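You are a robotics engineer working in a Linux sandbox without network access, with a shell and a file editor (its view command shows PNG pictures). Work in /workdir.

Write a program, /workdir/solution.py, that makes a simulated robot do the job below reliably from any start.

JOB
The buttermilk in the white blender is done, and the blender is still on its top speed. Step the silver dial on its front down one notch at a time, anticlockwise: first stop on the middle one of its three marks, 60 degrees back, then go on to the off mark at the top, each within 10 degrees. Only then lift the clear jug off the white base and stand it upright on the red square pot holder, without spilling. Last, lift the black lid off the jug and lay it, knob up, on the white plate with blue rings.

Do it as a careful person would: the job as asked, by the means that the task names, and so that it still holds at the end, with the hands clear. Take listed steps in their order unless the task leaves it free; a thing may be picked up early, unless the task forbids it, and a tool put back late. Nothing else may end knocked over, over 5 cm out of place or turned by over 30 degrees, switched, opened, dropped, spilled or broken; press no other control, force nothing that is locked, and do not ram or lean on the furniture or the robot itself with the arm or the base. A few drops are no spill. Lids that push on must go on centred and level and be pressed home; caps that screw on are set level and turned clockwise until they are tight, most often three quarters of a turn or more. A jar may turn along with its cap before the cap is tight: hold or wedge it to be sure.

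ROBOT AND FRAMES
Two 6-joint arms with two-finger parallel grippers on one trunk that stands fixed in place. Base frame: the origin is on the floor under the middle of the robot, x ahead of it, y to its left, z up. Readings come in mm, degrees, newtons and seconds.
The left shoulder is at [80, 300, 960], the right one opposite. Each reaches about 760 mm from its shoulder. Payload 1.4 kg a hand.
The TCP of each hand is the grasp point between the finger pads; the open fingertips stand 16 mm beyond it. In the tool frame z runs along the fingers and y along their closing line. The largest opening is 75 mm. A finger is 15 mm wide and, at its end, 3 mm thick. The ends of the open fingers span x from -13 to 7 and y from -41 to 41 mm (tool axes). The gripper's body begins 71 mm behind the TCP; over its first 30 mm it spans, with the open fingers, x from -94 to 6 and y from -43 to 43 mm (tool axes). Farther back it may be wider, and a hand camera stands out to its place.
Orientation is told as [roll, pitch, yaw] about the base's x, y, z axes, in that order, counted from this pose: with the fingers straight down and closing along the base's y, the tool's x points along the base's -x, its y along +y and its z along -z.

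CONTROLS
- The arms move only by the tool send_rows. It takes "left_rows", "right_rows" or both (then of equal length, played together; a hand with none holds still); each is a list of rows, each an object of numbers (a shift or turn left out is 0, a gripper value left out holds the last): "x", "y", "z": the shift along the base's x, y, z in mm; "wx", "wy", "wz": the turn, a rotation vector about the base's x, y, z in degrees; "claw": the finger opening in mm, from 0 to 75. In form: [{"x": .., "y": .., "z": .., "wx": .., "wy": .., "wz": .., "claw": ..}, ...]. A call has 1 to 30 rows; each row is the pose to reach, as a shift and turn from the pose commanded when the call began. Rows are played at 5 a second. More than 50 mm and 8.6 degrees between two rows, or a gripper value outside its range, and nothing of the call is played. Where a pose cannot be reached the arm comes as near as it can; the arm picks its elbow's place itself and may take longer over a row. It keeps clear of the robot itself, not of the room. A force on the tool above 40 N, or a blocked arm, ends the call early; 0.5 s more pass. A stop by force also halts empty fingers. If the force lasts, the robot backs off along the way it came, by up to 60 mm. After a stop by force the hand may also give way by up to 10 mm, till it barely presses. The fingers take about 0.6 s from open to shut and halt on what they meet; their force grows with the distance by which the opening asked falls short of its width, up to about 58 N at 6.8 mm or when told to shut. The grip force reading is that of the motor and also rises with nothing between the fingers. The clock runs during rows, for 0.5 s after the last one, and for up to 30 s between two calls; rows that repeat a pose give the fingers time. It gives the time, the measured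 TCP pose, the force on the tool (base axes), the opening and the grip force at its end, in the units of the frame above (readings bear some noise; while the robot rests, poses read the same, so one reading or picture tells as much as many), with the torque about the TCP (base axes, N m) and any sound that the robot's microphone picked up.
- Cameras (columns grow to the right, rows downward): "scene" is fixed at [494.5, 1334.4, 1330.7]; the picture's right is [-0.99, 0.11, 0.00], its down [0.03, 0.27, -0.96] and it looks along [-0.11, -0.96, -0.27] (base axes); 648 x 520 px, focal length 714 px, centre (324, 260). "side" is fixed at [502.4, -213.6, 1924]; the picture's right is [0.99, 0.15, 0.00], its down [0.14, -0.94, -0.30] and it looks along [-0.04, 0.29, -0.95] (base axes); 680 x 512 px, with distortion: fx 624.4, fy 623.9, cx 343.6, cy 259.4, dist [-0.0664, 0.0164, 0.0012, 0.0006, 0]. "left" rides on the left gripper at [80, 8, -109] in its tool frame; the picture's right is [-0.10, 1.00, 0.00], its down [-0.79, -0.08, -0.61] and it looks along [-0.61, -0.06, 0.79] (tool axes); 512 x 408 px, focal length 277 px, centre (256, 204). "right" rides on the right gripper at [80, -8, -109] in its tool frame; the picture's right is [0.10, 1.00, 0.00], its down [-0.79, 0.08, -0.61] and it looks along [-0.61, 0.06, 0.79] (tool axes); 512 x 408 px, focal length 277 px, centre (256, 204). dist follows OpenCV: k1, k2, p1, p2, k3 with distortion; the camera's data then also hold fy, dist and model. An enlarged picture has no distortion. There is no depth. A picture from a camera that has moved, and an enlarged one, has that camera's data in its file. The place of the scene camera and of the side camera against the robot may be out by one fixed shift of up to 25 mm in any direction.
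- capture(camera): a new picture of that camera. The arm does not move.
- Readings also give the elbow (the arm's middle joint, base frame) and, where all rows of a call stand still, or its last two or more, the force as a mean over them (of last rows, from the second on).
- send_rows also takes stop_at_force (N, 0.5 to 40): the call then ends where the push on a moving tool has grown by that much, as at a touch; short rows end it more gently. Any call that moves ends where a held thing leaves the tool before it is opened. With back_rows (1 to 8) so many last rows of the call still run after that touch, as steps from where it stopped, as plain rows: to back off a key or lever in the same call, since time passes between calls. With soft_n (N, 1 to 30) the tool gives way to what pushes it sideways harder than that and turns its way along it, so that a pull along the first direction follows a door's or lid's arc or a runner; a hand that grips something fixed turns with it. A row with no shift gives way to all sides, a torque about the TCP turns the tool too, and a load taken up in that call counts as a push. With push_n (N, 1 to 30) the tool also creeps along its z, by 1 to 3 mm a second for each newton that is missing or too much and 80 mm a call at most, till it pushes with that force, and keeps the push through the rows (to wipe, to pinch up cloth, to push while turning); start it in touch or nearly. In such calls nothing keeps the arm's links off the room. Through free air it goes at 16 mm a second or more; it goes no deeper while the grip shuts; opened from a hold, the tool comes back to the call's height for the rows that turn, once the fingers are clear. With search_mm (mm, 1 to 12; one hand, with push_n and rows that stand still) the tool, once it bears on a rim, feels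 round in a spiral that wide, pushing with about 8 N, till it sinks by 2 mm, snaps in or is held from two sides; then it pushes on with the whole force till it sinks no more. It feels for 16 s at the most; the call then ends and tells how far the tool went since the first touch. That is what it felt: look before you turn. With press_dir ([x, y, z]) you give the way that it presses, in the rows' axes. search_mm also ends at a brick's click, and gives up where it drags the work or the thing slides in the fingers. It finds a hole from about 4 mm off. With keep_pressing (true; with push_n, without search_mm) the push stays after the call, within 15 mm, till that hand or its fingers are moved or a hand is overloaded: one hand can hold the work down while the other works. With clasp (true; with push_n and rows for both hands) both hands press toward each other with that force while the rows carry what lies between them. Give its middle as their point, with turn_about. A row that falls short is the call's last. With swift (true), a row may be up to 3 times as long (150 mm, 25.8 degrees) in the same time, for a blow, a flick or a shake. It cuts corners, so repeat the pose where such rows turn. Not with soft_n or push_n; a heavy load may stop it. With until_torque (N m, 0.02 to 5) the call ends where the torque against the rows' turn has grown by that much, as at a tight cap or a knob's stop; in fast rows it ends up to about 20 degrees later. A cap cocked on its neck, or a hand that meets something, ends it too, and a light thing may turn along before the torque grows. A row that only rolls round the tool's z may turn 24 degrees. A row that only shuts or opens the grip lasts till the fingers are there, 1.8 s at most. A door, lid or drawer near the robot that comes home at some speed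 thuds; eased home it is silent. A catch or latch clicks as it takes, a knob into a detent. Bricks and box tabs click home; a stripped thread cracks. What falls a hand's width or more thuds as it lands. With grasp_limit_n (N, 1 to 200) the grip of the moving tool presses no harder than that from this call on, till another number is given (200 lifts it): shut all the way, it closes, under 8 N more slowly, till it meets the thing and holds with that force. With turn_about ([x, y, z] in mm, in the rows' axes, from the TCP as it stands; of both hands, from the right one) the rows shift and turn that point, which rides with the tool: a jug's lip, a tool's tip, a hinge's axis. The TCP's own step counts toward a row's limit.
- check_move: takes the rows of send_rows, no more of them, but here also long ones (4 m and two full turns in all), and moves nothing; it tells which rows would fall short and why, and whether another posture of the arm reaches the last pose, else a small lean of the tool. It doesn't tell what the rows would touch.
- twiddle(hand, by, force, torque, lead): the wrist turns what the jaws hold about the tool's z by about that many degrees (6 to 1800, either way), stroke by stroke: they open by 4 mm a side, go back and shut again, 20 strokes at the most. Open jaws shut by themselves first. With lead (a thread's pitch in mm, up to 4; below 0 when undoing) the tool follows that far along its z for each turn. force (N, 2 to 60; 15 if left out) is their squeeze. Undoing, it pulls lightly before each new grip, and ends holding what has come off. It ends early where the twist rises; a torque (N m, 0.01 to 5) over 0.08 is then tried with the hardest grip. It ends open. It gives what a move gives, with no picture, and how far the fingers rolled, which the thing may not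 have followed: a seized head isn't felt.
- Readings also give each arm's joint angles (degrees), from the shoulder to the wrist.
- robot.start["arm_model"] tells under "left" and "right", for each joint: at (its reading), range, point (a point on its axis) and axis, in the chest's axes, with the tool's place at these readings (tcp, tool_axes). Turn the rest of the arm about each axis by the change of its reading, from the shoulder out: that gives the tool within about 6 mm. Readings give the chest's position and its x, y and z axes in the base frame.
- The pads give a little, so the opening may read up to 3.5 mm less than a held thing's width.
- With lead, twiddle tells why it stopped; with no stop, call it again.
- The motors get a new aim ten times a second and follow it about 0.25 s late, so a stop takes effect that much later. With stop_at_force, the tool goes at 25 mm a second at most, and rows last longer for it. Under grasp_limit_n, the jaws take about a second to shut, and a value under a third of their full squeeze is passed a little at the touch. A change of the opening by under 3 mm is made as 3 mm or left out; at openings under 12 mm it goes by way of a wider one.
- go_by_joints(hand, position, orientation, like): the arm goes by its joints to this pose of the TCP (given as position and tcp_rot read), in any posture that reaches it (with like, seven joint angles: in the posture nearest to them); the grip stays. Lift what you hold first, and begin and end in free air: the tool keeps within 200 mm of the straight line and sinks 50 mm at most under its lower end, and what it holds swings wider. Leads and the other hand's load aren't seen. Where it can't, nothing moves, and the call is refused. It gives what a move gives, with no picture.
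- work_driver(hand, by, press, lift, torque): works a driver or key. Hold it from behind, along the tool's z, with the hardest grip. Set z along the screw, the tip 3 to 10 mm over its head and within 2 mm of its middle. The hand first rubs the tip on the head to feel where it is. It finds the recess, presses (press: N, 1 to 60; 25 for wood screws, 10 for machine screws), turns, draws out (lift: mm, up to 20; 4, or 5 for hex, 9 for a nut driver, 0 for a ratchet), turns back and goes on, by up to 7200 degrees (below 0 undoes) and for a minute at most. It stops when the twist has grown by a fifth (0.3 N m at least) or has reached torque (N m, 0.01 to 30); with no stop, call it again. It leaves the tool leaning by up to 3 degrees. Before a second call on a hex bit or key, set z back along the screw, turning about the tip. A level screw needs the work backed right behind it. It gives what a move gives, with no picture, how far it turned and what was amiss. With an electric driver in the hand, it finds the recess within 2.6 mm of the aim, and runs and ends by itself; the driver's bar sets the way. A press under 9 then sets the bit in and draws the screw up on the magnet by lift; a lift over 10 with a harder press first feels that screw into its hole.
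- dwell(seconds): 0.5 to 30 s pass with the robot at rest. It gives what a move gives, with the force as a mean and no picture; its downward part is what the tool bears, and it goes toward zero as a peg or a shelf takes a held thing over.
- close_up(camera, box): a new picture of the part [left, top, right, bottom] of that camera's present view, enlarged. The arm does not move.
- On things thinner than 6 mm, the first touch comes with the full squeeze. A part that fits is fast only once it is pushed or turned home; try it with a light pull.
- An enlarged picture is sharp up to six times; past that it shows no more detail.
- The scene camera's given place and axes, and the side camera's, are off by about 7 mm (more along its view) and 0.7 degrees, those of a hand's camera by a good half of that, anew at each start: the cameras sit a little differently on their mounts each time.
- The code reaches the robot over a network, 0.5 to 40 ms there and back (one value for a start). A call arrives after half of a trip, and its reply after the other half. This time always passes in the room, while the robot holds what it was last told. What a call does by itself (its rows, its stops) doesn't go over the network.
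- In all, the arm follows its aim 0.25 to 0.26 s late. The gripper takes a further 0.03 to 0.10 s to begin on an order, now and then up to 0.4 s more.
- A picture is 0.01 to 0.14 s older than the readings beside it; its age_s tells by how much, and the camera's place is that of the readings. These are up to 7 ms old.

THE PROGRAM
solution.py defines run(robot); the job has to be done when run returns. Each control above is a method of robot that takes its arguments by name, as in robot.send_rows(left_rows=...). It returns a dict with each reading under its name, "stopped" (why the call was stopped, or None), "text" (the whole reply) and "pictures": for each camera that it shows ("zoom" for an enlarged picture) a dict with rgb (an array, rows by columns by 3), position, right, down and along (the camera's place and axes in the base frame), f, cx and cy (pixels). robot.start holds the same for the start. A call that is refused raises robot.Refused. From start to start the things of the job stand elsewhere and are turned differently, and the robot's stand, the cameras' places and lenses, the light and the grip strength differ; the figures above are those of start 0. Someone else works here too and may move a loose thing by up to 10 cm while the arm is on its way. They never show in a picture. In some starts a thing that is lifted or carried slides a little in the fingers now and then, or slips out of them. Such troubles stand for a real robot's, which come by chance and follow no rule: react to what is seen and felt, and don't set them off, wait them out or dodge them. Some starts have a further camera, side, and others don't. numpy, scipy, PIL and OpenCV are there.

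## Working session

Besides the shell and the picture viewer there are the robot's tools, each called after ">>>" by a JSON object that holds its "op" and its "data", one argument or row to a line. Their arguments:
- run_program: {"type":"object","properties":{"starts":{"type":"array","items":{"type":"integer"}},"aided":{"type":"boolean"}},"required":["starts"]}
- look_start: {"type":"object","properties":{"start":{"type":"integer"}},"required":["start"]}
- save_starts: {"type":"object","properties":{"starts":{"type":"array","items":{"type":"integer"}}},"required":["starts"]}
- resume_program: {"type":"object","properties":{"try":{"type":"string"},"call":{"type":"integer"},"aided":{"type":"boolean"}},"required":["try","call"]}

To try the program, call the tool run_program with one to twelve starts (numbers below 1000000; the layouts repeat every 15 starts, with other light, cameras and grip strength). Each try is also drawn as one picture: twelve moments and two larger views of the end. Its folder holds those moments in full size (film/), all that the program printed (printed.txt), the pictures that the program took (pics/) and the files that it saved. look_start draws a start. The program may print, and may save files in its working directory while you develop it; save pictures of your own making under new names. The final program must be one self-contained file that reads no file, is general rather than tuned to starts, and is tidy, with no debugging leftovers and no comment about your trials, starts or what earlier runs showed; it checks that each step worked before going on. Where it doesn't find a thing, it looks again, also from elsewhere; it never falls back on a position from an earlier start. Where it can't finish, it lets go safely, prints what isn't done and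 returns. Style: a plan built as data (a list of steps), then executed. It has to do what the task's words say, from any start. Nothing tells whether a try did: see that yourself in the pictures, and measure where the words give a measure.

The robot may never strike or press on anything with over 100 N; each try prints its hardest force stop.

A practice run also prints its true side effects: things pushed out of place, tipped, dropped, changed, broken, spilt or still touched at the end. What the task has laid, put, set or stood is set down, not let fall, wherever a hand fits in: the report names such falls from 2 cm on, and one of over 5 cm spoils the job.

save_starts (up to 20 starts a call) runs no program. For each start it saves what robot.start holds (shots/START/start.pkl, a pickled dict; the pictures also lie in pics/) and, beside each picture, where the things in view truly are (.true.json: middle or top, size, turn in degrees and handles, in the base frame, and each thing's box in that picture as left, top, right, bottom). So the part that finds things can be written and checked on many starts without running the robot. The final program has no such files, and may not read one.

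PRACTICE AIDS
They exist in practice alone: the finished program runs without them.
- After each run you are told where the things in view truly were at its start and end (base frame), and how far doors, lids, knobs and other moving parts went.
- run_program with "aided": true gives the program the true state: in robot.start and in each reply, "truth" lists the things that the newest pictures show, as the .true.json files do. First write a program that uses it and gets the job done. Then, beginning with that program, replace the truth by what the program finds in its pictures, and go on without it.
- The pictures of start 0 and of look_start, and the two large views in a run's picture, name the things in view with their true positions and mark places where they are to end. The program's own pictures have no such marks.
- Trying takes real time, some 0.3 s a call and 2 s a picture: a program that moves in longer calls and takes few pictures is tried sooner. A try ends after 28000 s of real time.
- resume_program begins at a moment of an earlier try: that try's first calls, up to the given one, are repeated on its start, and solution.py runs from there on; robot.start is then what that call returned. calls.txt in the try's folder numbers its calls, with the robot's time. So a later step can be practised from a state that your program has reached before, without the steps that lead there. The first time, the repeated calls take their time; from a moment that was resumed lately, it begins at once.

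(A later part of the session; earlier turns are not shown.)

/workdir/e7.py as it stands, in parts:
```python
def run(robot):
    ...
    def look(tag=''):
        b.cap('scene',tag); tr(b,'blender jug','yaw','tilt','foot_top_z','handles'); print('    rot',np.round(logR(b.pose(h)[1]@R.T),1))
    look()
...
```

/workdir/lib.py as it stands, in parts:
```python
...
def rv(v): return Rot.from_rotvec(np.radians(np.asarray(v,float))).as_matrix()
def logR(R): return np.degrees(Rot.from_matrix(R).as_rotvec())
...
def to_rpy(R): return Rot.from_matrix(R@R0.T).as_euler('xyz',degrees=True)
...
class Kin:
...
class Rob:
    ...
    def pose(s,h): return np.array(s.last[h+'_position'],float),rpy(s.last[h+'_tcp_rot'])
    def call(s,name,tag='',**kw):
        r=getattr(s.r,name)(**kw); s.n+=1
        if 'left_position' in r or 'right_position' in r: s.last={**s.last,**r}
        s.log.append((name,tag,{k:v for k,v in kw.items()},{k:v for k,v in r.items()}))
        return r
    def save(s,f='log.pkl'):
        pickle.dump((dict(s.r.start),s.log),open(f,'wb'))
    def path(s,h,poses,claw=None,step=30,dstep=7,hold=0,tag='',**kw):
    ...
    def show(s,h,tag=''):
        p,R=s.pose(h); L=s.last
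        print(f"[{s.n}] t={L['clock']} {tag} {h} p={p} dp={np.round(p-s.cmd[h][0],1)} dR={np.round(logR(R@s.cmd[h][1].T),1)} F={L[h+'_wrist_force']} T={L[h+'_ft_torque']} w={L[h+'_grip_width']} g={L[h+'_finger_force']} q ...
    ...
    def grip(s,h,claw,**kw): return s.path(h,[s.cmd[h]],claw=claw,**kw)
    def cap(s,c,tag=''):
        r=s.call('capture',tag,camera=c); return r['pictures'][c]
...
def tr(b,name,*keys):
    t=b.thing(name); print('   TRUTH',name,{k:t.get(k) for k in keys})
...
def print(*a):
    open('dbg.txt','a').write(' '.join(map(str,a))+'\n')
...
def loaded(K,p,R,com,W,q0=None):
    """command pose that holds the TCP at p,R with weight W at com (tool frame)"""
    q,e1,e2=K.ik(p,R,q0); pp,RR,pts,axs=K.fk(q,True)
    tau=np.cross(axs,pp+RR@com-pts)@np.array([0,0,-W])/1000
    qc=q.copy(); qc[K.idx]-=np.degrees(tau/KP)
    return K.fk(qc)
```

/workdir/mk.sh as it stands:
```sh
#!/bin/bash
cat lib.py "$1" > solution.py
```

>>> {"op": "resume_program", "data": {
  "try": "runs/007_start10",
  "call": 71,
  "aided": true
}}

```text
start 10: the program ran to its end; ended at 67 s after 17 calls; force stops 0; side effects: mixer jug is still touched; mixer lid is still touched; mixer lid was dropped, not set down; picture: runs/008_start10/film.png
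truly, at the start (base frame, mm): mixer grinder speed dial middle [577.0, -60.0, 885.0], turned to 120.0 degrees (shut 0.0, open 120.0); blender jug middle [670.0, -85.0, 1053.0], turned -90.0 degrees; pot holder middle [521.0, 151.0, 806.0], turned 91.0 degrees; blender lid middle [670.0, -60.0, 1162.0], turned -90.0 degrees; dinner plate middle [319.0, 403.0, 812.0], turned -177.0 degrees; tongs middle [515.0, 425.0, 815.0], turned -87.0 degrees; chilli middle [450.0, -100.0, 810.0], turned -80.0 degrees; chilli middle [485.0, -100.0, 810.0], turned -88.0 degrees; chilli middle [520.0, -100.0, 810.0], turned -96.0 degrees; oil spoon middle [565.0, 500.0, 807.0], turned 82.0 degrees; dish cloth middle [303.0, -3.0, 801.0], its own corners [[224.0, 82.0, 801.0], [219.0, -77.0, 801.0], [378.0, -84.0, 801.0], [383.0, 75.0, 801.0]], 100% lying open; lid middle [722.0, 437.0, 940.0], turned -72.0 degrees; wooden spatula middle [687.0, 506.0, 869.0], turned -178.0 degrees; mixer grinder middle [670.0, -60.0, 875.0], turned -90.0 degrees; kitchen scale tare button middle [694.0, 90.0, 819.0], slid to -0.0 (shut 0.0, open 2.0); steel oil bowl middle [688.0, 534.0, 831.0], turned -90.0 degrees
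truly, at the end (base frame, mm): mixer grinder speed dial middle [577.0, -60.0, 885.0], turned to 0.2 degrees (shut 0.0, open 120.0); blender jug middle [654.0, -70.0, 1064.0], turned -74.0 degrees; pot holder middle [521.0, 151.0, 806.0], turned 91.0 degrees; blender lid middle [675.0, -24.0, 1165.0], turned -74.0 degrees; dinner plate middle [319.0, 403.0, 812.0], turned -177.0 degrees; mixer grinder drive middle [670.0, -60.0, 946.0], turned to 82759.9 degrees (shut 0.0, open 180.0); tongs middle [515.0, 425.0, 815.0], turned -87.0 degrees; mixer grinder middle [670.0, -60.0, 875.0], turned -90.0 degrees; oil spoon middle [565.0, 500.0, 807.0], turned 82.0 degrees; dish cloth middle [303.0, -3.0, 801.0], its own corners [[224.0, 82.0, 801.0], [219.0, -77.0, 801.0], [378.0, -84.0, 801.0], [383.0, 75.0, 801.0]], 100% lying open; mixer grinder cord middle [878.0, 18.0, 872.0]; chilli middle [520.0, -100.0, 810.0], turned -96.0 degrees; mixer grinder plug middle [988.0, 50.0, 1030.0], turned -90.0 degrees; chilli middle [485.0, -100.0, 810.0], turned -88.0 degrees; lid middle [722.0, 437.0, 940.0], turned -72.0 degrees; wooden spatula middle [687.0, 506.0, 869.0], turned -178.0 degrees
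truly, parts that move: mixer grinder speed dial turns from 0 (shut) to 120 (open) degrees: 120 at the start, 0.2 to 120 on the way, 0.2 at the end; kitchen scale tare button slides from 0 (shut) to 2 (open) mm: -0 at the start, -0 to -0 on the way, -0 at the end; mixer grinder drive turns from 0 (shut) to 180 (open) degrees: 82759.9 at the start, 82759.9 to 82759.9 on the way, 82759.9 at the end
```

```bash
cd /workdir; d=$(ls -d runs/* | tail -1); cat $d/dbg.txt | sed 's/TRUTH blender jug//; s/foot_top_z/z/' | cut -c1-200
```

```text
    {'yaw': -74.0, 'tilt': 1, 'z': [1046.0, 1253.0], 'handles': [[680.0, -142.0, 1173.0]]}
    rot [ 2.4 -7.4 -0. ]
[2] t=56.1 dwell right p=[ 689.4 -144.2 1174.4] dp=[  2.3   0.3 -20.1] dR=[-1.   2.6 -0.2] F=[2.9, 0.6, -9.1] T=[-0.96, -0.3, 0.02] w=15.8 g=51.9 q=[18.7, 32.0, 0.0, 68.6, -15.7, 108.8, -0.2]
    {'yaw': -78.0, 'tilt': 2, 'z': [1030.0, 1241.0], 'handles': [[680.0, -142.0, 1160.0]]}
    rot [ 1.4 -4.8 -0.2]
[4] t=57.2 dwell right p=[ 689.4 -144.2 1174.4] dp=[  2.3   0.3 -20.1] dR=[-1.   2.6 -0.2] F=[2.9, 0.7, -7.5] T=[-0.99, -0.31, 0.05] w=15.8 g=52.0 q=[18.7, 32.0, 0.0, 68.6, -15.7, 108.8, -0.2]
    {'yaw': -78.0, 'tilt': 2, 'z': [1030.0, 1241.0], 'handles': [[680.0, -142.0, 1160.0]]}
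    rot [ 1.4 -4.8 -0.2]
[6] t=59.8 dwell right p=[ 689.4 -144.2 1174.3] dp=[  2.3   0.3 -20.2] dR=[-1.   2.6 -0.2] F=[2.9, 0.4, -8.4] T=[-0.94, -0.31, 0.03] w=15.8 g=51.8 q=[18.7, 32.0, 0.0, 68.6, -15.7, 108.8, -0.2]
    {'yaw': -78.0, 'tilt': 2, 'z': [1029.0, 1240.0], 'handles': [[680.0, -142.0, 1160.0]]}
    rot [ 1.4 -4.8 -0.2]
STOPPED stopped in row 2 (right hand): the arm was blocked; the commanded pose is now the measured one
[8] t=61.3 up right p=[ 691.6 -147.6 1113. ] dp=[0. 0. 0.] dR=[0. 0. 0.] F=[2.0, 0.8, -8.6] T=[-0.88, -0.78, 0.06] w=16.1 g=52.8 q=[18.6, 36.8, 0.0, 60.9, 2.8, 108.9, -4.9]
    {'yaw': -75.0, 'tilt': 17, 'z': [937.0, 1190.0], 'handles': [[682.0, -147.0, 1096.0]]}
    rot [-8.2  9.9  0.2]
STOPPED stopped in row 2 (right hand): the arm was blocked; the commanded pose is now the measured one
[10] t=62.8 x right p=[ 677.6 -150.1 1102.8] dp=[0. 0. 0.] dR=[0. 0. 0.] F=[-1.5, -1.0, -1.7] T=[0.08, -0.28, 0.13] w=15.9 g=52.5 q=[19.1, 33.0, 0.0, 69.1, -1.3, 110.2, -4.7]
    {'yaw': -76.0, 'tilt': 15, 'z': [938.0, 1189.0], 'handles': [[667.0, -150.0, 1096.0]]}
    rot [-8.3 10.2 -0.6]
[12] t=64.2 slow right p=[ 691.3 -149.  1101.9] dp=[-6.3  1.1 -0.9] dR=[-0.5  1.3  0.7] F=[-11.4, -3.7, -4.2] T=[0.06, 0.09, 0.31] w=15.9 g=52.2 q=[18.6, 37.1, 0.0, 61.6, 3.4, 109.0, -5.1]
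    {'yaw': -74.0, 'tilt': 17, 'z': [937.0, 1191.0], 'handles': [[680.0, -146.0, 1096.0]]}
    rot [-8.9 11.4  0.1]
[14] t=65.6 hold right p=[ 692.9 -148.4 1102.6] dp=[ -4.7   1.7 -10.2] dR=[-0.7  1.9  0.6] F=[-7.5, -2.2, -5.1] T=[-0.02, -0.25, 0.05] w=15.9 g=51.7 q=[18.6, 38.1, 0.0, 59.3, 5.4, 109.0, -5.1]
    {'yaw': -74.0, 'tilt': 18, 'z': [937.0, 1191.0], 'handles': [[682.0, -146.0, 1096.0]]}
    rot [-9.1 12.   0.1]
[16] t=66.5 still right p=[ 692.9 -148.4 1102.6] dp=[ -4.7   1.7 -10.2] dR=[-0.7  1.9  0.6] F=[-7.6, -2.4, -4.7] T=[-0.03, -0.18, 0.1] w=15.9 g=52.0 q=[18.6, 38.1, 0.0, 59.2, 5.4, 109.0, -5.1]
    {'yaw': -74.0, 'tilt': 18, 'z': [937.0, 1191.0], 'handles': [[682.0, -146.0, 1096.0]]}
    rot [-9.1 12.   0.1]
```

```bash
cd /workdir; cat > e8.py <<'E'
def run(robot):
    b=Rob(robot); h='right'; K=Kin(robot.start['arm_model'][h])
    b.cmd[h]=(b.cmd[h][0]+[2,-.3,-12.2],rv([-1.5,1.4,.3])@b.cmd[h][1])
    def look(tag=''):
        b.cap('scene',tag); tr(b,'blender jug','yaw','tilt','foot_top_z','handles')
    p,R=b.pose(h); com=R.T@np.array([-8,100,-40.])
    L=lambda w,d=np.zeros(3):loaded(K,p+d,R,com,w)
    for w in (2,3,3.5,4,4.5,5,5.5,6,7):
        r=b.path(h,[L(w)],tag=f'w{w}',step=20,hold=1)
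        if r['stopped']: break
    look()
    for tag,kw in [('force',dict(stop_at_force=40)),('soft',dict(soft_n=30)),('swift',dict(swift=True)),('torque',dict(until_torque=5))]:
        try:
            r=b.path(h,[L(2),L(4),L(6.5)],tag=tag,step=45,**kw); look()
            print('     |',[x for x in r['text'].split('\n') if not x.startswith(('left','right','chest','clock'))])
            b.path(h,[L(0)],tag='unload',step=30)
        except robot.Refused as e: print('refused',tag,e)
    try:
        e=L(6.5); r=b.call('go_by_joints',hand=h,position=[float(x) for x in e[0]],orientation=[float(x) for x in to_rpy(e[1])]); b.cmd[h]=e; b.show(h,'joints'); print(r['stopped'],[x for x in r['text'].split('\n') if not x.startswith(('left','right','chest','clock'))]); look()
        if r['stopped']: b.cmd[h]=b.pose(h)
        b.path(h,[L(0)],tag='unload',step=30)
    except robot.Refused as e: print('refused',e)
    try:
        r=b.path(h,[b.cmd[h]],hold=15,tag='push',push_n=7,press_dir=[0,0,1]); look()
        print('     |',[x for x in r['text'].split('\n') if not x.startswith(('left','right','chest','clock'))])
        b.call('dwell',seconds=1); b.show(h,'dwell')
    except robot.Refused as e: print('refused',e)
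    b.save()
E
./mk.sh e8.py
```

```text
(no output)
```

>>> {"op": "resume_program", "data": {
  "try": "runs/004_start10",
  "call": 65,
  "aided": true
}}

```text
start 10: the program ran to its end; ended at 75 s after 26 calls; force stops 0; side effects: mixer jug is still touched; picture: runs/009_start10/film.png
truly, at the start (base frame, mm): mixer grinder speed dial middle [577.0, -60.0, 885.0], turned to 120.0 degrees (shut 0.0, open 120.0); blender jug middle [670.0, -85.0, 1053.0], turned -90.0 degrees; pot holder middle [521.0, 151.0, 806.0], turned 91.0 degrees; blender lid middle [670.0, -60.0, 1162.0], turned -90.0 degrees; dinner plate middle [319.0, 403.0, 812.0], turned -177.0 degrees; tongs middle [515.0, 425.0, 815.0], turned -87.0 degrees; chilli middle [450.0, -100.0, 810.0], turned -80.0 degrees; chilli middle [485.0, -100.0, 810.0], turned -88.0 degrees; chilli middle [520.0, -100.0, 810.0], turned -96.0 degrees; oil spoon middle [565.0, 500.0, 807.0], turned 82.0 degrees; dish cloth middle [303.0, -3.0, 801.0], its own corners [[224.0, 82.0, 801.0], [219.0, -77.0, 801.0], [378.0, -84.0, 801.0], [383.0, 75.0, 801.0]], 100% lying open; lid middle [722.0, 437.0, 940.0], turned -72.0 degrees; wooden spatula middle [687.0, 506.0, 869.0], turned -178.0 degrees; mixer grinder middle [670.0, -60.0, 875.0], turned -90.0 degrees; kitchen scale tare button middle [694.0, 90.0, 819.0], slid to -0.0 (shut 0.0, open 2.0); steel oil bowl middle [688.0, 534.0, 831.0], turned -90.0 degrees
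truly, at the end (base frame, mm): mixer grinder speed dial middle [577.0, -60.0, 885.0], turned to 0.1 degrees (shut 0.0, open 120.0); blender jug middle [672.0, -84.0, 1054.0], turned -89.0 degrees; pot holder middle [521.0, 151.0, 806.0], turned 91.0 degrees; blender lid middle [677.0, -56.0, 1163.0], turned -88.0 degrees; dinner plate middle [319.0, 403.0, 812.0], turned -177.0 degrees; tongs middle [515.0, 425.0, 815.0], turned -87.0 degrees; mixer grinder middle [670.0, -60.0, 875.0], turned -90.0 degrees; oil spoon middle [565.0, 500.0, 807.0], turned 82.0 degrees; chilli middle [520.0, -100.0, 810.0], turned -96.0 degrees; dish cloth middle [303.0, -3.0, 801.0], its own corners [[224.0, 82.0, 801.0], [219.0, -77.0, 801.0], [378.0, -84.0, 801.0], [383.0, 75.0, 801.0]], 100% lying open; chilli middle [485.0, -100.0, 810.0], turned -88.0 degrees; mixer grinder cord middle [878.0, 18.0, 872.0]; chilli middle [450.0, -100.0, 810.0], turned -80.0 degrees; lid middle [722.0, 437.0, 940.0], turned -72.0 degrees; wooden spatula middle [687.0, 506.0, 869.0], turned -178.0 degrees; kitchen scale tare button middle [694.0, 90.0, 819.0], slid to -0.0 (shut 0.0, open 2.0)
truly, parts that move: mixer grinder speed dial turns from 0 (shut) to 120 (open) degrees: 120 at the start, 0.1 to 120 on the way, 0.1 at the end; kitchen scale tare button slides from 0 (shut) to 2 (open) mm: -0 at the start, -0 to -0 on the way, -0 at the end
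```

```bash
cd /workdir; d=$(ls -d runs/* | tail -1); cat $d/dbg.txt | sed 's/TRUTH blender jug//; s/foot_top_z/z/; s/ w=.*//; s/; the commanded.*//' | cut -c1-250
```

```text
[1] t=47.7 w2 right p=[ 680.  -168.2 1080.3] dp=[ -0.8  -0.6 -25.7] dR=[-2.   4.1 -0.1] F=[-1.0, -1.5, -5.0] T=[-0.16, -0.06, 0.12]
[2] t=48.7 w3 right p=[ 680.  -168.1 1080.8] dp=[ -0.6  -0.9 -39.2] dR=[-3.3  6.2 -0.2] F=[-1.9, -0.6, -3.7] T=[-0.22, -0.15, 0.17]
[3] t=49.6 w3.5 right p=[ 680.  -167.9 1080.8] dp=[ -0.4  -0.9 -46.1] dR=[-3.8  7.3 -0.2] F=[-2.3, -2.1, -2.1] T=[-0.41, -0.01, 0.11]
[4] t=50.6 w4 right p=[ 679.9 -168.1 1082. ] dp=[ -0.1  -1.2 -51.9] dR=[-4.3  8.3 -0.3] F=[-2.0, -1.4, -4.6] T=[-0.39, -0.17, 0.11]
[5] t=51.5 w4.5 right p=[ 679.9 -168.1 1082.2] dp=[  0.3  -1.3 -58.7] dR=[-4.9  9.4 -0.3] F=[-4.2, -2.2, -5.1] T=[-0.34, -0.19, 0.16]
[6] t=52.5 w5 right p=[ 679.8 -167.9 1082.3] dp=[  0.8  -1.1 -65.6] dR=[-5.5 10.5 -0.4] F=[-3.4, -2.2, -6.2] T=[-0.39, -0.23, 0.16]
STOPPED stopped in row 2 (right hand): the arm was blocked
[7] t=53.9 w5.5 right p=[ 680.  -168.5 1079.1] dp=[0. 0. 0.] dR=[0. 0. 0.] F=[0.8, 0.0, -0.9] T=[-0.01, -0.12, -0.04]
    {'yaw': -89.0, 'tilt': 0, 'z': [950.0, 1155.0], 'handles': [[674.0, -169.0, 1077.0]]}
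STOPPED stopped in row 3 (right hand): the arm was blocked
[9] t=58.6 force right p=[ 679.9 -168.4 1079.2] dp=[0. 0. 0.] dR=[0. 0. 0.] F=[-0.6, 0.3, -0.7] T=[0.02, 0.09, -0.15]
    {'yaw': -89.0, 'tilt': 0, 'z': [950.0, 1155.0], 'handles': [[674.0, -169.0, 1077.0]]}
     | ['stops so far: 2', 'stopped in row 3 (right hand): the arm was blocked
[11] t=59.4 unload right p=[ 680.  -168.7 1079. ] dp=[0.  0.  0.6] dR=[ 0.3  0.  -0.1] F=[1.2, 0.6, 0.2] T=[-0.06, 0.01, -0.05]
STOPPED stopped in row 3 (right hand): the arm was blocked
[12] t=61.1 soft right p=[ 680.1 -169.1 1079.2] dp=[0. 0. 0.] dR=[0. 0. 0.] F=[0.2, 0.6, -0.9] T=[0.0, 0.03, 0.02]
    {'yaw': -89.0, 'tilt': 0, 'z': [950.0, 1155.0], 'handles': [[674.0, -169.0, 1077.0]]}
     | ['stops so far: 3', 'stopped in row 3 (right hand): the arm was blocked
[14] t=61.9 unload right p=[ 680.1 -169.3 1079.2] dp=[ 0.1 -0.6  0.8] dR=[ 0.3  0.  -0.2] F=[-1.0, -0.1, -0.8] T=[0.02, -0.06, -0.01]
[15] t=63.1 swift right p=[ 680.1 -169.4 1083.3] dp=[  3.4  -2.6 -85.5] dR=[-7.1 13.6 -0.6] F=[-8.6, -2.2, -8.8] T=[-0.49, -0.13, 0.02]
    {'yaw': -88.0, 'tilt': 0, 'z': [950.0, 1155.0], 'handles': [[674.0, -169.0, 1077.0]]}
     | ['stops so far: 3']
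[17] t=64.5 unload right p=[ 680.4 -169.9 1079. ] dp=[ 0.4 -1.2  0.6] dR=[ 0.4  0.  -0.2] F=[-5.0, -0.9, -1.0] T=[0.01, -0.27, -0.07]
STOPPED stopped in row 3 (right hand): the arm was blocked
[18] t=66.1 torque right p=[ 680.3 -169.6 1079.2] dp=[0. 0. 0.] dR=[0. 0. 0.] F=[-1.2, -0.3, -1.3] T=[-0.04, -0.08, -0.08]
    {'yaw': -88.0, 'tilt': 0, 'z': [950.0, 1155.0], 'handles': [[674.0, -169.0, 1077.0]]}
     | ['stops so far: 4', 'stopped in row 3 (right hand): the arm was blocked
[20] t=66.9 unload right p=[ 680.  -168.4 1079.1] dp=[0.  0.3 0.7] dR=[0.3 0.  0. ] F=[-0.2, -0.4, -1.5] T=[0.04, -0.05, -0.02]
[21] t=67.7 joints right p=[ 679.9 -168.3 1083.3] dp=[  3.2  -1.5 -85.5] dR=[-7.1 13.6 -0.5] F=[5.8, 2.2, -5.2] T=[-0.47, -0.01, 0.0]
None ['stops so far: 4']
    {'yaw': -88.0, 'tilt': 0, 'z': [950.0, 1155.0], 'handles': [[674.0, -169.0, 1077.0]]}
[23] t=69.2 unload right p=[ 680.2 -169.4 1078.8] dp=[ 0.2 -0.7  0.4] dR=[ 0.4 -0.3 -0. ] F=[5.4, 1.3, 3.0] T=[0.04, 0.62, 0.04]
[24] t=73.0 push right p=[ 680.1 -169.2 1083.2] dp=[ 0.1 -0.5  4.8] dR=[-0.5  3.5  0. ] F=[-1.0, 0.9, -7.9] T=[0.02, -0.63, -0.24]
    {'yaw': -89.0, 'tilt': 2, 'z': [949.0, 1160.0], 'handles': [[674.0, -167.0, 1080.0]]}
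     | ['stops so far: 4']
[26] t=74.6 dwell right p=[ 680.  -168.3 1083.1] dp=[0.  0.4 4.7] dR=[-0.6  3.7  0.1] F=[0.0, 0.5, -6.1] T=[0.04, -0.53, -0.15]
```

```bash
cd /workdir
cat > e9.py <<'E'
def run(robot):
    b=Rob(robot); h='right'; K=Kin(robot.start['arm_model'][h])
    b.cmd[h]=(b.cmd[h][0]+[2,-.3,-12.2],rv([-1.5,1.4,.3])@b.cmd[h][1])
    p,R=b.pose(h); com=R.T@np.array([-8,100,-40.]); W=9
    def look(t=None,Rt=None,cam=True):
        b.cap('scene'); tr(b,'blender jug','yaw','tilt','foot_top_z','handles')
        if t is not None: print('    err',np.round(b.pose(h)[0]-t,1),np.round(logR(b.pose(h)[1]@Rt.T),1))
        if cam: b.cap(h)
    L=lambda P,Q=R,w=W:loaded(K,P,Q,com,w)
    def go(ps,tag,**kw):
        r=b.path(h,[L(*x) for x in ps],tag=tag,swift=True,step=30,dstep=6,**kw); look(ps[-1][0],ps[-1][1]); return r
    go([(p,R,W*k/6) for k in range(1,7)]+[(p+[0,0,10*k],R,W) for k in range(1,5)],'lift',hold=2)
    b.call('dwell',seconds=1); b.show(h,'dwell')
    pot=np.array([521,151,812.]); Z=rv([0,0,20]); R2=Z@R; G=pot+Z@np.array([10,-108,128.])
    up=p+[0,0,40]; G1=np.r_[G[:2],up[2]]
    go([(up+(G1-up)*k/16,rv([0,0,20*k/16])@R,W) for k in range(1,17)],'carry',hold=2)
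    go([(G1+(G+[0,0,40]-G1)*k/10,R2,W) for k in range(1,11)],'down',hold=2)
    go([(G+[0,0,40],R2,W)],'still',hold=2)
    for z in (30,20,10,0,-10):
        go([(G+[0,0,z+5],R2,W),(G+[0,0,z],R2,W)],f'z{z}',hold=1)
    pm,Rm=b.pose(h)
    go([(pm,R2,W*k/6) for k in range(5,-1,-1)],'unload',hold=1)
    b.grip(h,46,tag='open'); look()
    b.go(h,b.cmd[h][0]-R2[:,2]*90,b.cmd[h][1],step=15,tag='back'); look()
    tr(b,'pot holder','centre','yaw')
    b.save()
E
./mk.sh e9.py
```

```text
(no output)
```

>>> {"op": "resume_program", "data": {
  "try": "runs/004_start10",
  "call": 65,
  "aided": true
}}

```text
start 10: the program ran to its end; ended at 83 s after 37 calls; force stops 0; side effects: none; picture: runs/010_start10/film.png
truly, at the start (base frame, mm): mixer grinder speed dial middle [577.0, -60.0, 885.0], turned to 120.0 degrees (shut 0.0, open 120.0); blender jug middle [670.0, -85.0, 1053.0], turned -90.0 degrees; pot holder middle [521.0, 151.0, 806.0], turned 91.0 degrees; blender lid middle [670.0, -60.0, 1162.0], turned -90.0 degrees; dinner plate middle [319.0, 403.0, 812.0], turned -177.0 degrees; tongs middle [515.0, 425.0, 815.0], turned -87.0 degrees; chilli middle [450.0, -100.0, 810.0], turned -80.0 degrees; chilli middle [485.0, -100.0, 810.0], turned -88.0 degrees; chilli middle [520.0, -100.0, 810.0], turned -96.0 degrees; oil spoon middle [565.0, 500.0, 807.0], turned 82.0 degrees; dish cloth middle [303.0, -3.0, 801.0], its own corners [[224.0, 82.0, 801.0], [219.0, -77.0, 801.0], [378.0, -84.0, 801.0], [383.0, 75.0, 801.0]], 100% lying open; lid middle [722.0, 437.0, 940.0], turned -72.0 degrees; wooden spatula middle [687.0, 506.0, 869.0], turned -178.0 degrees; mixer grinder middle [670.0, -60.0, 875.0], turned -90.0 degrees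; kitchen scale tare button middle [694.0, 90.0, 819.0], slid to -0.0 (shut 0.0, open 2.0); steel oil bowl middle [688.0, 534.0, 831.0], turned -90.0 degrees
truly, at the end (base frame, mm): mixer grinder speed dial middle [577.0, -60.0, 885.0], turned to 0.3 degrees (shut 0.0, open 120.0); blender jug middle [525.0, 124.0, 912.0], turned -59.0 degrees; pot holder middle [521.0, 156.0, 806.0], turned 90.0 degrees; blender lid middle [510.0, 145.0, 1022.0], turned -61.0 degrees; dinner plate middle [319.0, 403.0, 812.0], turned -177.0 degrees; chilli middle [485.0, -100.0, 810.0], turned -88.0 degrees; chilli middle [520.0, -100.0, 810.0], turned -96.0 degrees; chilli middle [450.0, -100.0, 810.0], turned -80.0 degrees; mixer grinder drive middle [670.0, -60.0, 946.0], turned to 82759.9 degrees (shut 0.0, open 180.0); tongs middle [515.0, 425.0, 815.0], turned -87.0 degrees; mixer grinder middle [670.0, -60.0, 875.0], turned -90.0 degrees; kitchen scale tare button middle [694.0, 90.0, 819.0], slid to -0.0 (shut 0.0, open 2.0); dish cloth middle [303.0, -3.0, 801.0], its own corners [[224.0, 82.0, 801.0], [219.0, -77.0, 801.0], [378.0, -84.0, 801.0], [383.0, 75.0, 801.0]], 100% lying open; oil spoon middle [565.0, 500.0, 807.0], turned 82.0 degrees; kitchen scale middle [780.0, 145.0, 809.0], turned -90.0 degrees; lid middle [722.0, 437.0, 940.0], turned -72.0 degrees
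truly, parts that move: mixer grinder speed dial turns from 0 (shut) to 120 (open) degrees: 120 at the start, 0.3 to 120 on the way, 0.3 at the end; kitchen scale tare button slides from 0 (shut) to 2 (open) mm: -0 at the start, -0 to -0 on the way, -0 at the end; mixer grinder drive turns from 0 (shut) to 180 (open) degrees: 82759.9 at the start, 82759.9 to 82759.9 on the way, 82759.9 at the end
```

```bash
cd /workdir; d=$(ls -d runs/* | tail -1); cat $d/dbg.txt | sed 's/TRUTH blender jug//; s/foot_top_z/z/; s/ w=.*//; s/; the commanded.*//' | cut -c1-250
```

```text
STOPPED stopped in row 13 (right hand): the arm was blocked
[1] t=50.2 lift right p=[ 680.1 -170.8 1084.2] dp=[0. 0. 0.] dR=[0. 0. 0.] F=[-6.7, -2.2, -3.7] T=[-0.05, -0.25, 0.02]
    {'yaw': -86.0, 'tilt': 2, 'z': [948.0, 1162.0], 'handles': [[673.0, -171.0, 1083.0]]}
    err [  0.1  -2.1 -34.2] [-1.8  4.9 -0.5]
[4] t=51.9 dwell right p=[ 680.2 -170.8 1083.8] dp=[ 0.1  0.  -0.4] dR=[ 0.1  0.  -0. ] F=[-2.5, -0.8, -1.8] T=[-0.05, -0.01, 0.18]
STOPPED stopped in row 23 (right hand): the arm was blocked
[5] t=57.6 carry right p=[ 566.4   48.5 1019.7] dp=[0. 0. 0.] dR=[0. 0. 0.] F=[1.4, 1.0, -9.6] T=[-0.64, -0.87, 0.02]
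    {'yaw': -63.0, 'tilt': 16, 'z': [841.0, 1103.0], 'handles': [[558.0, 44.0, 1011.0]]}
    err [ -0.9  -4.4 -98.7] [-14.4  10.6   0.5]
STOPPED stopped in row 18 (right hand): the arm was blocked
[8] t=62.4 down right p=[600.2  81.7 975.3] dp=[0. 0. 0.] dR=[0. 0. 0.] F=[1.7, 1.1, -9.6] T=[-0.63, -0.97, 0.02]
    {'yaw': -57.0, 'tilt': 5, 'z': [815.0, 1040.0], 'handles': [[590.0, 76.0, 958.0]]}
    err [32.9 28.8 -4.7] [-2.3 -0.2 -2. ]
STOPPED stopped in row 7 (right hand): the arm was blocked
[11] t=64.9 still right p=[590.5  75.2 967.8] dp=[0. 0. 0.] dR=[0. 0. 0.] F=[-2.5, -1.4, -9.0] T=[-0.67, -0.95, -0.01]
    {'yaw': -59.0, 'tilt': 4, 'z': [807.0, 1027.0], 'handles': [[579.0, 68.0, 945.0]]}
    err [ 23.2  22.3 -12.2] [-1.5  0.8 -1.7]
STOPPED stopped in row 7 (right hand): the arm was blocked
[14] t=67.5 z30 right p=[587.2  68.8 951.5] dp=[0. 0. 0.] dR=[0. 0. 0.] F=[0.4, -0.4, -6.8] T=[-0.61, -0.42, 0.07]
    {'yaw': -59.0, 'tilt': 2, 'z': [809.0, 1021.0], 'handles': [[577.0, 61.0, 941.0]]}
    err [ 19.9  15.9 -18.5] [-0.4  2.1 -1.8]
STOPPED stopped in row 7 (right hand): the arm was blocked
[17] t=70.0 z20 right p=[588.4  69.9 950.6] dp=[0. 0. 0.] dR=[0. 0. 0.] F=[-2.7, -2.7, -4.2] T=[-0.39, -0.43, -0.03]
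    {'yaw': -59.0, 'tilt': 1, 'z': [811.0, 1019.0], 'handles': [[579.0, 62.0, 940.0]]}
    err [21.1 17.  -9.4] [ 0.3  0.3 -1.1]
STOPPED stopped in row 7 (right hand): the arm was blocked
[20] t=72.6 z10 right p=[580.8  65.9 948.1] dp=[0. 0. 0.] dR=[0. 0. 0.] F=[-4.0, -2.9, -3.1] T=[-0.26, -0.1, 0.06]
    {'yaw': -58.0, 'tilt': 0, 'z': [811.0, 1017.0], 'handles': [[571.0, 58.0, 939.0]]}
    err [13.5 13.  -1.9] [ 0.8 -0.1 -0.8]
STOPPED stopped in row 6 (right hand): the arm was blocked
[23] t=75.0 z0 right p=[578.1  63.1 946.4] dp=[0. 0. 0.] dR=[0. 0. 0.] F=[-3.5, -3.1, -1.1] T=[-0.03, 0.01, 0.07]
    {'yaw': -59.0, 'tilt': 0, 'z': [811.0, 1017.0], 'handles': [[569.0, 55.0, 938.0]]}
    err [10.8 10.2  6.4] [ 1.4 -1.1 -0.6]
STOPPED stopped in row 6 (right hand): the arm was blocked
[26] t=77.3 z-10 right p=[575.7  59.5 943.9] dp=[0. 0. 0.] dR=[0. 0. 0.] F=[-0.4, -1.2, -0.2] T=[0.05, 0.31, 0.12]
    {'yaw': -59.0, 'tilt': 1, 'z': [808.0, 1018.0], 'handles': [[567.0, 51.0, 936.0]]}
    err [ 8.4  6.6 13.9] [ 2.3 -1.5 -0.7]
[29] t=80.0 unload right p=[577.1  59.5 943.4] dp=[ 1.4  0.  -0.5] dR=[ 2.3 -0.7 -0.6] F=[2.3, 1.4, -4.0] T=[0.32, -0.03, -0.13]
    {'yaw': -59.0, 'tilt': 1, 'z': [808.0, 1017.0], 'handles': [[568.0, 52.0, 935.0]]}
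    err [ 1.4  0.  -0.5] [ 2.3 -0.7 -0.6]
[32] t=81.0 open right p=[581.   54.1 945.5] dp=[ 5.3 -5.4  1.6] dR=[ 1.8 -1.4 -1.4] F=[2.1, 0.5, -3.3] T=[0.28, -0.09, 0.14]
    {'yaw': -59.0, 'tilt': 1, 'z': [809.0, 1018.0], 'handles': [[570.0, 56.0, 937.0]]}
[35] t=82.9 back right p=[493.5  31.4 951. ] dp=[2.4 2.7 7.1] dR=[ 1.2 -1.5  0.5] F=[2.5, 0.2, -0.2] T=[-0.07, 0.12, 0.05]
    {'yaw': -59.0, 'tilt': 2, 'z': [806.0, 1018.0], 'handles': [[568.0, 52.0, 934.0]]}
   TRUTH pot holder {'centre': [521.0, 156.0, 806.0], 'yaw': 90.0}
```

```bash
cd /workdir
cat > e10.py <<'E'
def run(robot):
    b=Rob(robot); h='right'; K=Kin(robot.start['arm_model'][h])
    b.cmd[h]=(b.cmd[h][0]+[2,-.3,-12.2],rv([-1.5,1.4,.3])@b.cmd[h][1])
    p,R=b.pose(h); com=R.T@np.array([-8,100,-40.])
    L=lambda w,d=np.zeros(3):loaded(K,p+d,R,com,w)
    b.show=lambda *a:None
    for w in (5.5,7.5,-6,-8,-10,-12):
        for tag,kw in [('plain',{}),('plainH',dict(hold=3)),('swift',dict(swift=True)),('swiftH',dict(swift=True,hold=3)),('joints',None)]:
            e=L(w)
            if kw is None:
                r=b.call('go_by_joints',hand=h,position=[float(x) for x in e[0]],orientation=[float(x) for x in to_rpy(e[1])]); b.cmd[h]=b.pose(h) if r['stopped'] else e
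            else: r=b.path(h,[L(w*k/4) for k in (1,2,3,4)],step=49,dstep=8.5,**kw)
            print(w,tag,'BLOCK' if r['stopped'] else 'ok',np.round(b.pose(h)[0]-e[0]),np.round(logR(b.pose(h)[1]@e[1].T)),r[h+'_wrist_force'],r['clock'])
            b.path(h,[L(0)],step=40)
    b.save()
E
./mk.sh e10.py
```

```text
(no output)
```

>>> {"op": "resume_program", "data": {
  "try": "runs/004_start10",
  "call": 65
}}

```text
start 10: the program ran to its end; ended at 129 s after 60 calls; force stops 0; side effects: mixer jug is still touched; picture: runs/011_start10/film.png
truly, at the start (base frame, mm): mixer grinder speed dial middle [577.0, -60.0, 885.0], turned to 120.0 degrees (shut 0.0, open 120.0); blender jug middle [670.0, -85.0, 1053.0], turned -90.0 degrees; pot holder middle [521.0, 151.0, 806.0], turned 91.0 degrees; blender lid middle [670.0, -60.0, 1162.0], turned -90.0 degrees; dinner plate middle [319.0, 403.0, 812.0], turned -177.0 degrees; tongs middle [515.0, 425.0, 815.0], turned -87.0 degrees; chilli middle [450.0, -100.0, 810.0], turned -80.0 degrees; chilli middle [485.0, -100.0, 810.0], turned -88.0 degrees; chilli middle [520.0, -100.0, 810.0], turned -96.0 degrees; oil spoon middle [565.0, 500.0, 807.0], turned 82.0 degrees; dish cloth middle [303.0, -3.0, 801.0], its own corners [[224.0, 82.0, 801.0], [219.0, -77.0, 801.0], [378.0, -84.0, 801.0], [383.0, 75.0, 801.0]], 100% lying open; lid middle [722.0, 437.0, 940.0], turned -72.0 degrees; wooden spatula middle [687.0, 506.0, 869.0], turned -178.0 degrees; mixer grinder middle [670.0, -60.0, 875.0], turned -90.0 degrees; kitchen scale tare button middle [694.0, 90.0, 819.0], slid to -0.0 (shut 0.0, open 2.0); steel oil bowl middle [688.0, 534.0, 831.0], turned -90.0 degrees
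truly, at the end (base frame, mm): mixer grinder speed dial middle [577.0, -60.0, 885.0], turned to 0.0 degrees (shut 0.0, open 120.0); blender jug middle [671.0, -89.0, 1053.0], turned -89.0 degrees; pot holder middle [521.0, 151.0, 806.0], turned 91.0 degrees; blender lid middle [674.0, -62.0, 1162.0], turned -87.0 degrees; dinner plate middle [319.0, 403.0, 812.0], turned -177.0 degrees; tongs middle [515.0, 425.0, 815.0], turned -87.0 degrees; mixer grinder middle [670.0, -60.0, 875.0], turned -90.0 degrees; oil spoon middle [565.0, 500.0, 807.0], turned 82.0 degrees; chilli middle [520.0, -100.0, 810.0], turned -96.0 degrees; dish cloth middle [303.0, -3.0, 801.0], its own corners [[224.0, 82.0, 801.0], [219.0, -77.0, 801.0], [378.0, -84.0, 801.0], [383.0, 75.0, 801.0]], 100% lying open; chilli middle [485.0, -100.0, 810.0], turned -88.0 degrees; mixer grinder cord middle [878.0, 18.0, 872.0]; chilli middle [450.0, -100.0, 810.0], turned -80.0 degrees; lid middle [722.0, 437.0, 940.0], turned -72.0 degrees; wooden spatula middle [687.0, 506.0, 869.0], turned -178.0 degrees; kitchen scale tare button middle [694.0, 90.0, 819.0], slid to -0.0 (shut 0.0, open 2.0)
truly, parts that move: mixer grinder speed dial turns from 0 (shut) to 120 (open) degrees: 120 at the start, 0 to 120 on the way, 0 at the end; kitchen scale tare button slides from 0 (shut) to 2 (open) mm: -0 at the start, -0 to -0 on the way, -0 at the end
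```

```bash
cd /workdir; d=$(ls -d runs/* | tail -1); grep -v STOPPED $d/dbg.txt | cut -c1-250
```

```text
5.5 plain BLOCK [  2.  -3. -76.] [-6. 12. -0.] [0.8, -0.5, -2.0] 48.6
5.5 plainH BLOCK [  2.  -2. -76.] [-6. 12. -0.] [0.3, -0.5, -0.8] 51.9
5.5 swift BLOCK [  2.  -3. -76.] [-6. 12. -0.] [0.5, -0.6, -0.4] 54.5
5.5 swiftH BLOCK [  2.  -2. -76.] [-6. 12. -0.] [0.7, -0.3, -0.5] 57.7
5.5 joints ok [  2.  -1. -72.] [-6. 12. -0.] [0.2, 0.1, -5.9] 59.2
7.5 plain BLOCK [   5.   -1. -103.] [-9. 16. -1.] [0.9, 0.1, -1.2] 62.1
7.5 plainH BLOCK [   6.   -3. -103.] [-9. 16. -1.] [-0.2, -1.4, -0.7] 65.3
7.5 swift BLOCK [   6.   -2. -103.] [-9. 16. -1.] [-0.8, -1.0, -1.6] 68.0
7.5 swiftH BLOCK [   6.   -2. -103.] [-9. 16. -1.] [-0.3, 0.0, -0.8] 71.2
7.5 joints ok [  6.  -2. -98.] [-8. 16. -1.] [2.8, 1.1, -7.8] 72.8
-6 plain ok [12.  6. 78.] [  7. -13.  -1.] [2.2, 1.0, 6.7] 75.3
-6 plainH ok [12.  6. 77.] [  7. -13.  -0.] [1.2, -0.9, 5.9] 78.4
-6 swift ok [12.  6. 77.] [  7. -13.  -1.] [-4.8, -1.8, 3.1] 81.0
-6 swiftH ok [12.  6. 77.] [  7. -13.  -1.] [1.7, 1.2, 6.6] 84.1
-6 joints ok [12.  6. 77.] [  7. -13.  -0.] [-1.4, -0.2, 2.9] 86.0
-8 plain BLOCK [ 19.   8. 107.] [ 10. -18.  -1.] [0.3, 0.2, 1.9] 89.0
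-8 plainH BLOCK [ 19.   9. 106.] [ 10. -17.  -1.] [2.2, 0.6, 0.6] 92.2
-8 swift BLOCK [ 20.   9. 106.] [ 10. -17.  -1.] [-0.4, 0.9, 0.7] 95.0
-8 swiftH BLOCK [ 20.   9. 106.] [ 10. -17.  -1.] [0.2, -0.1, 1.2] 98.2
-8 joints ok [ 20.   9. 102.] [  9. -17.  -1.] [1.3, 1.0, 8.4] 99.7
-10 plain BLOCK [ 27.  12. 131.] [ 12. -22.  -1.] [-0.4, -0.3, 0.4] 102.8
-10 plainH BLOCK [ 27.  12. 131.] [ 12. -22.  -1.] [-0.5, 0.6, 0.6] 106.0
-10 swift BLOCK [ 28.  12. 131.] [ 12. -22.  -1.] [-2.3, -0.2, 0.7] 108.6
-10 swiftH BLOCK [ 29.  13. 131.] [ 12. -22.  -1.] [-0.4, 0.7, 1.6] 111.8
-10 joints ok [ 29.  12. 124.] [ 11. -20.  -1.] [1.6, -0.4, 8.7] 113.4
-12 plain BLOCK [ 36.  15. 155.] [ 15. -27.  -2.] [-0.9, 0.6, -0.2] 116.6
-12 plainH BLOCK [ 38.  15. 155.] [ 15. -26.  -2.] [-1.3, -0.6, 0.6] 119.8
-12 swift BLOCK [ 38.  14. 154.] [ 15. -26.  -2.] [-2.9, -0.9, 0.9] 122.4
-12 swiftH BLOCK [ 40.  14. 154.] [ 14. -26.  -2.] [-2.3, 0.5, -0.5] 125.7
-12 joints ok [ 39.  14. 147.] [ 13. -25.  -2.] [6.7, 0.3, 12.3] 127.2
```

```bash
cd /workdir
cat >> lib.py <<'E'
def joints(b,h,e,tag=''):
    r=b.call('go_by_joints',tag,hand=h,position=[float(x) for x in e[0]],orientation=[float(x) for x in to_rpy(e[1])],like=[float(x) for x in b.last[h+'_joint angles']])
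    if r['stopped']: print('STOPPED',r['stopped'])
    b.cmd[h]=b.pose(h) if r['stopped'] else e
    b.show(h,tag); return r
E
cat > e11.py <<'E'
def run(robot):
    b=Rob(robot); h='right'; K=Kin(robot.start['arm_model'][h])
    p,R=b.pose(h); com=R.T@np.array([-8,100,-40.]); W=9
    def look(t=None,Rt=None,cam=False):
        b.cap('scene'); tr(b,'blender jug','yaw','tilt','foot_top_z','handles')
        if t is not None: print('    err',np.round(b.pose(h)[0]-t,1),np.round(logR(b.pose(h)[1]@Rt.T),1))
        if cam: b.cap(h)
    def go(P,Q,w,tag,cam=False):
        joints(b,h,loaded(K,P,Q,com,w),tag); look(P,Q,cam)
    go(p,R,4,'load',True); go(p,R,8,'load'); go(p+[0,0,15],R,9,'lift'); go(p+[0,0,40],R,9,'lift',True)
    go(p+[0,0,40],R,9,'same')
    pot=np.array([521,151,812.]); Z=rv([0,0,20]); R2=Z@R; G=pot+Z@np.array([10,-108,128.])
    up=p+[0,0,40]; G1=np.r_[G[:2],up[2]]
    go(up+(G1-up)*.25,rv([0,0,5])@R,W,'carry')
    go(G1,R2,W,'carry',True)
    go(G+[0,0,100],R2,W,'down')
    go(G+[0,0,40],R2,W,'down',True)
    for z in (25,15,5,-5,-15):
        go(G+[0,0,z],R2,W,f'z{z}')
    pm,Rm=b.pose(h)
    go(pm,R2,4.5,'unload'); go(pm,R2,0,'unload',True)
    b.grip(h,46,tag='open'); look()
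    b.go(h,b.cmd[h][0]-R2[:,2]*90,b.cmd[h][1],step=15,tag='back'); look(cam=True)
    tr(b,'pot holder','centre','yaw')
    b.save()
E
./mk.sh e11.py
```

```text
(no output)
```

>>> {"op": "resume_program", "data": {
  "try": "runs/004_start10",
  "call": 65,
  "aided": true
}}

```text
start 10: the program ran to its end; ended at 64 s after 42 calls; force stops 0; side effects: mixer lid was dragged, not carried; picture: runs/012_start10/film.png
truly, at the start (base frame, mm): mixer grinder speed dial middle [577.0, -60.0, 885.0], turned to 120.0 degrees (shut 0.0, open 120.0); blender jug middle [670.0, -85.0, 1053.0], turned -90.0 degrees; pot holder middle [521.0, 151.0, 806.0], turned 91.0 degrees; blender lid middle [670.0, -60.0, 1162.0], turned -90.0 degrees; dinner plate middle [319.0, 403.0, 812.0], turned -177.0 degrees; tongs middle [515.0, 425.0, 815.0], turned -87.0 degrees; chilli middle [450.0, -100.0, 810.0], turned -80.0 degrees; chilli middle [485.0, -100.0, 810.0], turned -88.0 degrees; chilli middle [520.0, -100.0, 810.0], turned -96.0 degrees; oil spoon middle [565.0, 500.0, 807.0], turned 82.0 degrees; dish cloth middle [303.0, -3.0, 801.0], its own corners [[224.0, 82.0, 801.0], [219.0, -77.0, 801.0], [378.0, -84.0, 801.0], [383.0, 75.0, 801.0]], 100% lying open; lid middle [722.0, 437.0, 940.0], turned -72.0 degrees; wooden spatula middle [687.0, 506.0, 869.0], turned -178.0 degrees; mixer grinder middle [670.0, -60.0, 875.0], turned -90.0 degrees; kitchen scale tare button middle [694.0, 90.0, 819.0], slid to -0.0 (shut 0.0, open 2.0); steel oil bowl middle [688.0, 534.0, 831.0], turned -90.0 degrees
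truly, at the end (base frame, mm): mixer grinder speed dial middle [577.0, -60.0, 885.0], turned to 0.4 degrees (shut 0.0, open 120.0); blender jug middle [533.0, 122.0, 912.0], turned -73.0 degrees; pot holder middle [524.0, 157.0, 806.0], turned 91.0 degrees; blender lid middle [527.0, 147.0, 1022.0], turned -73.0 degrees; dinner plate middle [319.0, 403.0, 812.0], turned -177.0 degrees; chilli middle [485.0, -100.0, 810.0], turned -88.0 degrees; chilli middle [520.0, -100.0, 810.0], turned -96.0 degrees; chilli middle [450.0, -100.0, 810.0], turned -80.0 degrees; tongs middle [515.0, 425.0, 815.0], turned -87.0 degrees; mixer grinder drive middle [670.0, -60.0, 946.0], turned to 82759.9 degrees (shut 0.0, open 180.0); mixer grinder middle [670.0, -60.0, 875.0], turned -90.0 degrees; dish cloth middle [303.0, -3.0, 801.0], its own corners [[224.0, 82.0, 801.0], [219.0, -77.0, 801.0], [378.0, -84.0, 801.0], [383.0, 75.0, 801.0]], 100% lying open; kitchen scale tare button middle [694.0, 90.0, 819.0], slid to -0.0 (shut 0.0, open 2.0); oil spoon middle [565.0, 500.0, 807.0], turned 82.0 degrees; kitchen scale middle [780.0, 145.0, 809.0], turned -90.0 degrees; lid middle [722.0, 437.0, 940.0], turned -72.0 degrees
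truly, parts that move: mixer grinder speed dial turns from 0 (shut) to 120 (open) degrees: 120 at the start, 0.4 to 120 on the way, 0.4 at the end; kitchen scale tare button slides from 0 (shut) to 2 (open) mm: -0 at the start, -0 to -0 on the way, -0 at the end; mixer grinder drive turns from 0 (shut) to 180 (open) degrees: 82759.9 at the start, 82759.9 to 82759.9 on the way, 82759.9 at the end
```

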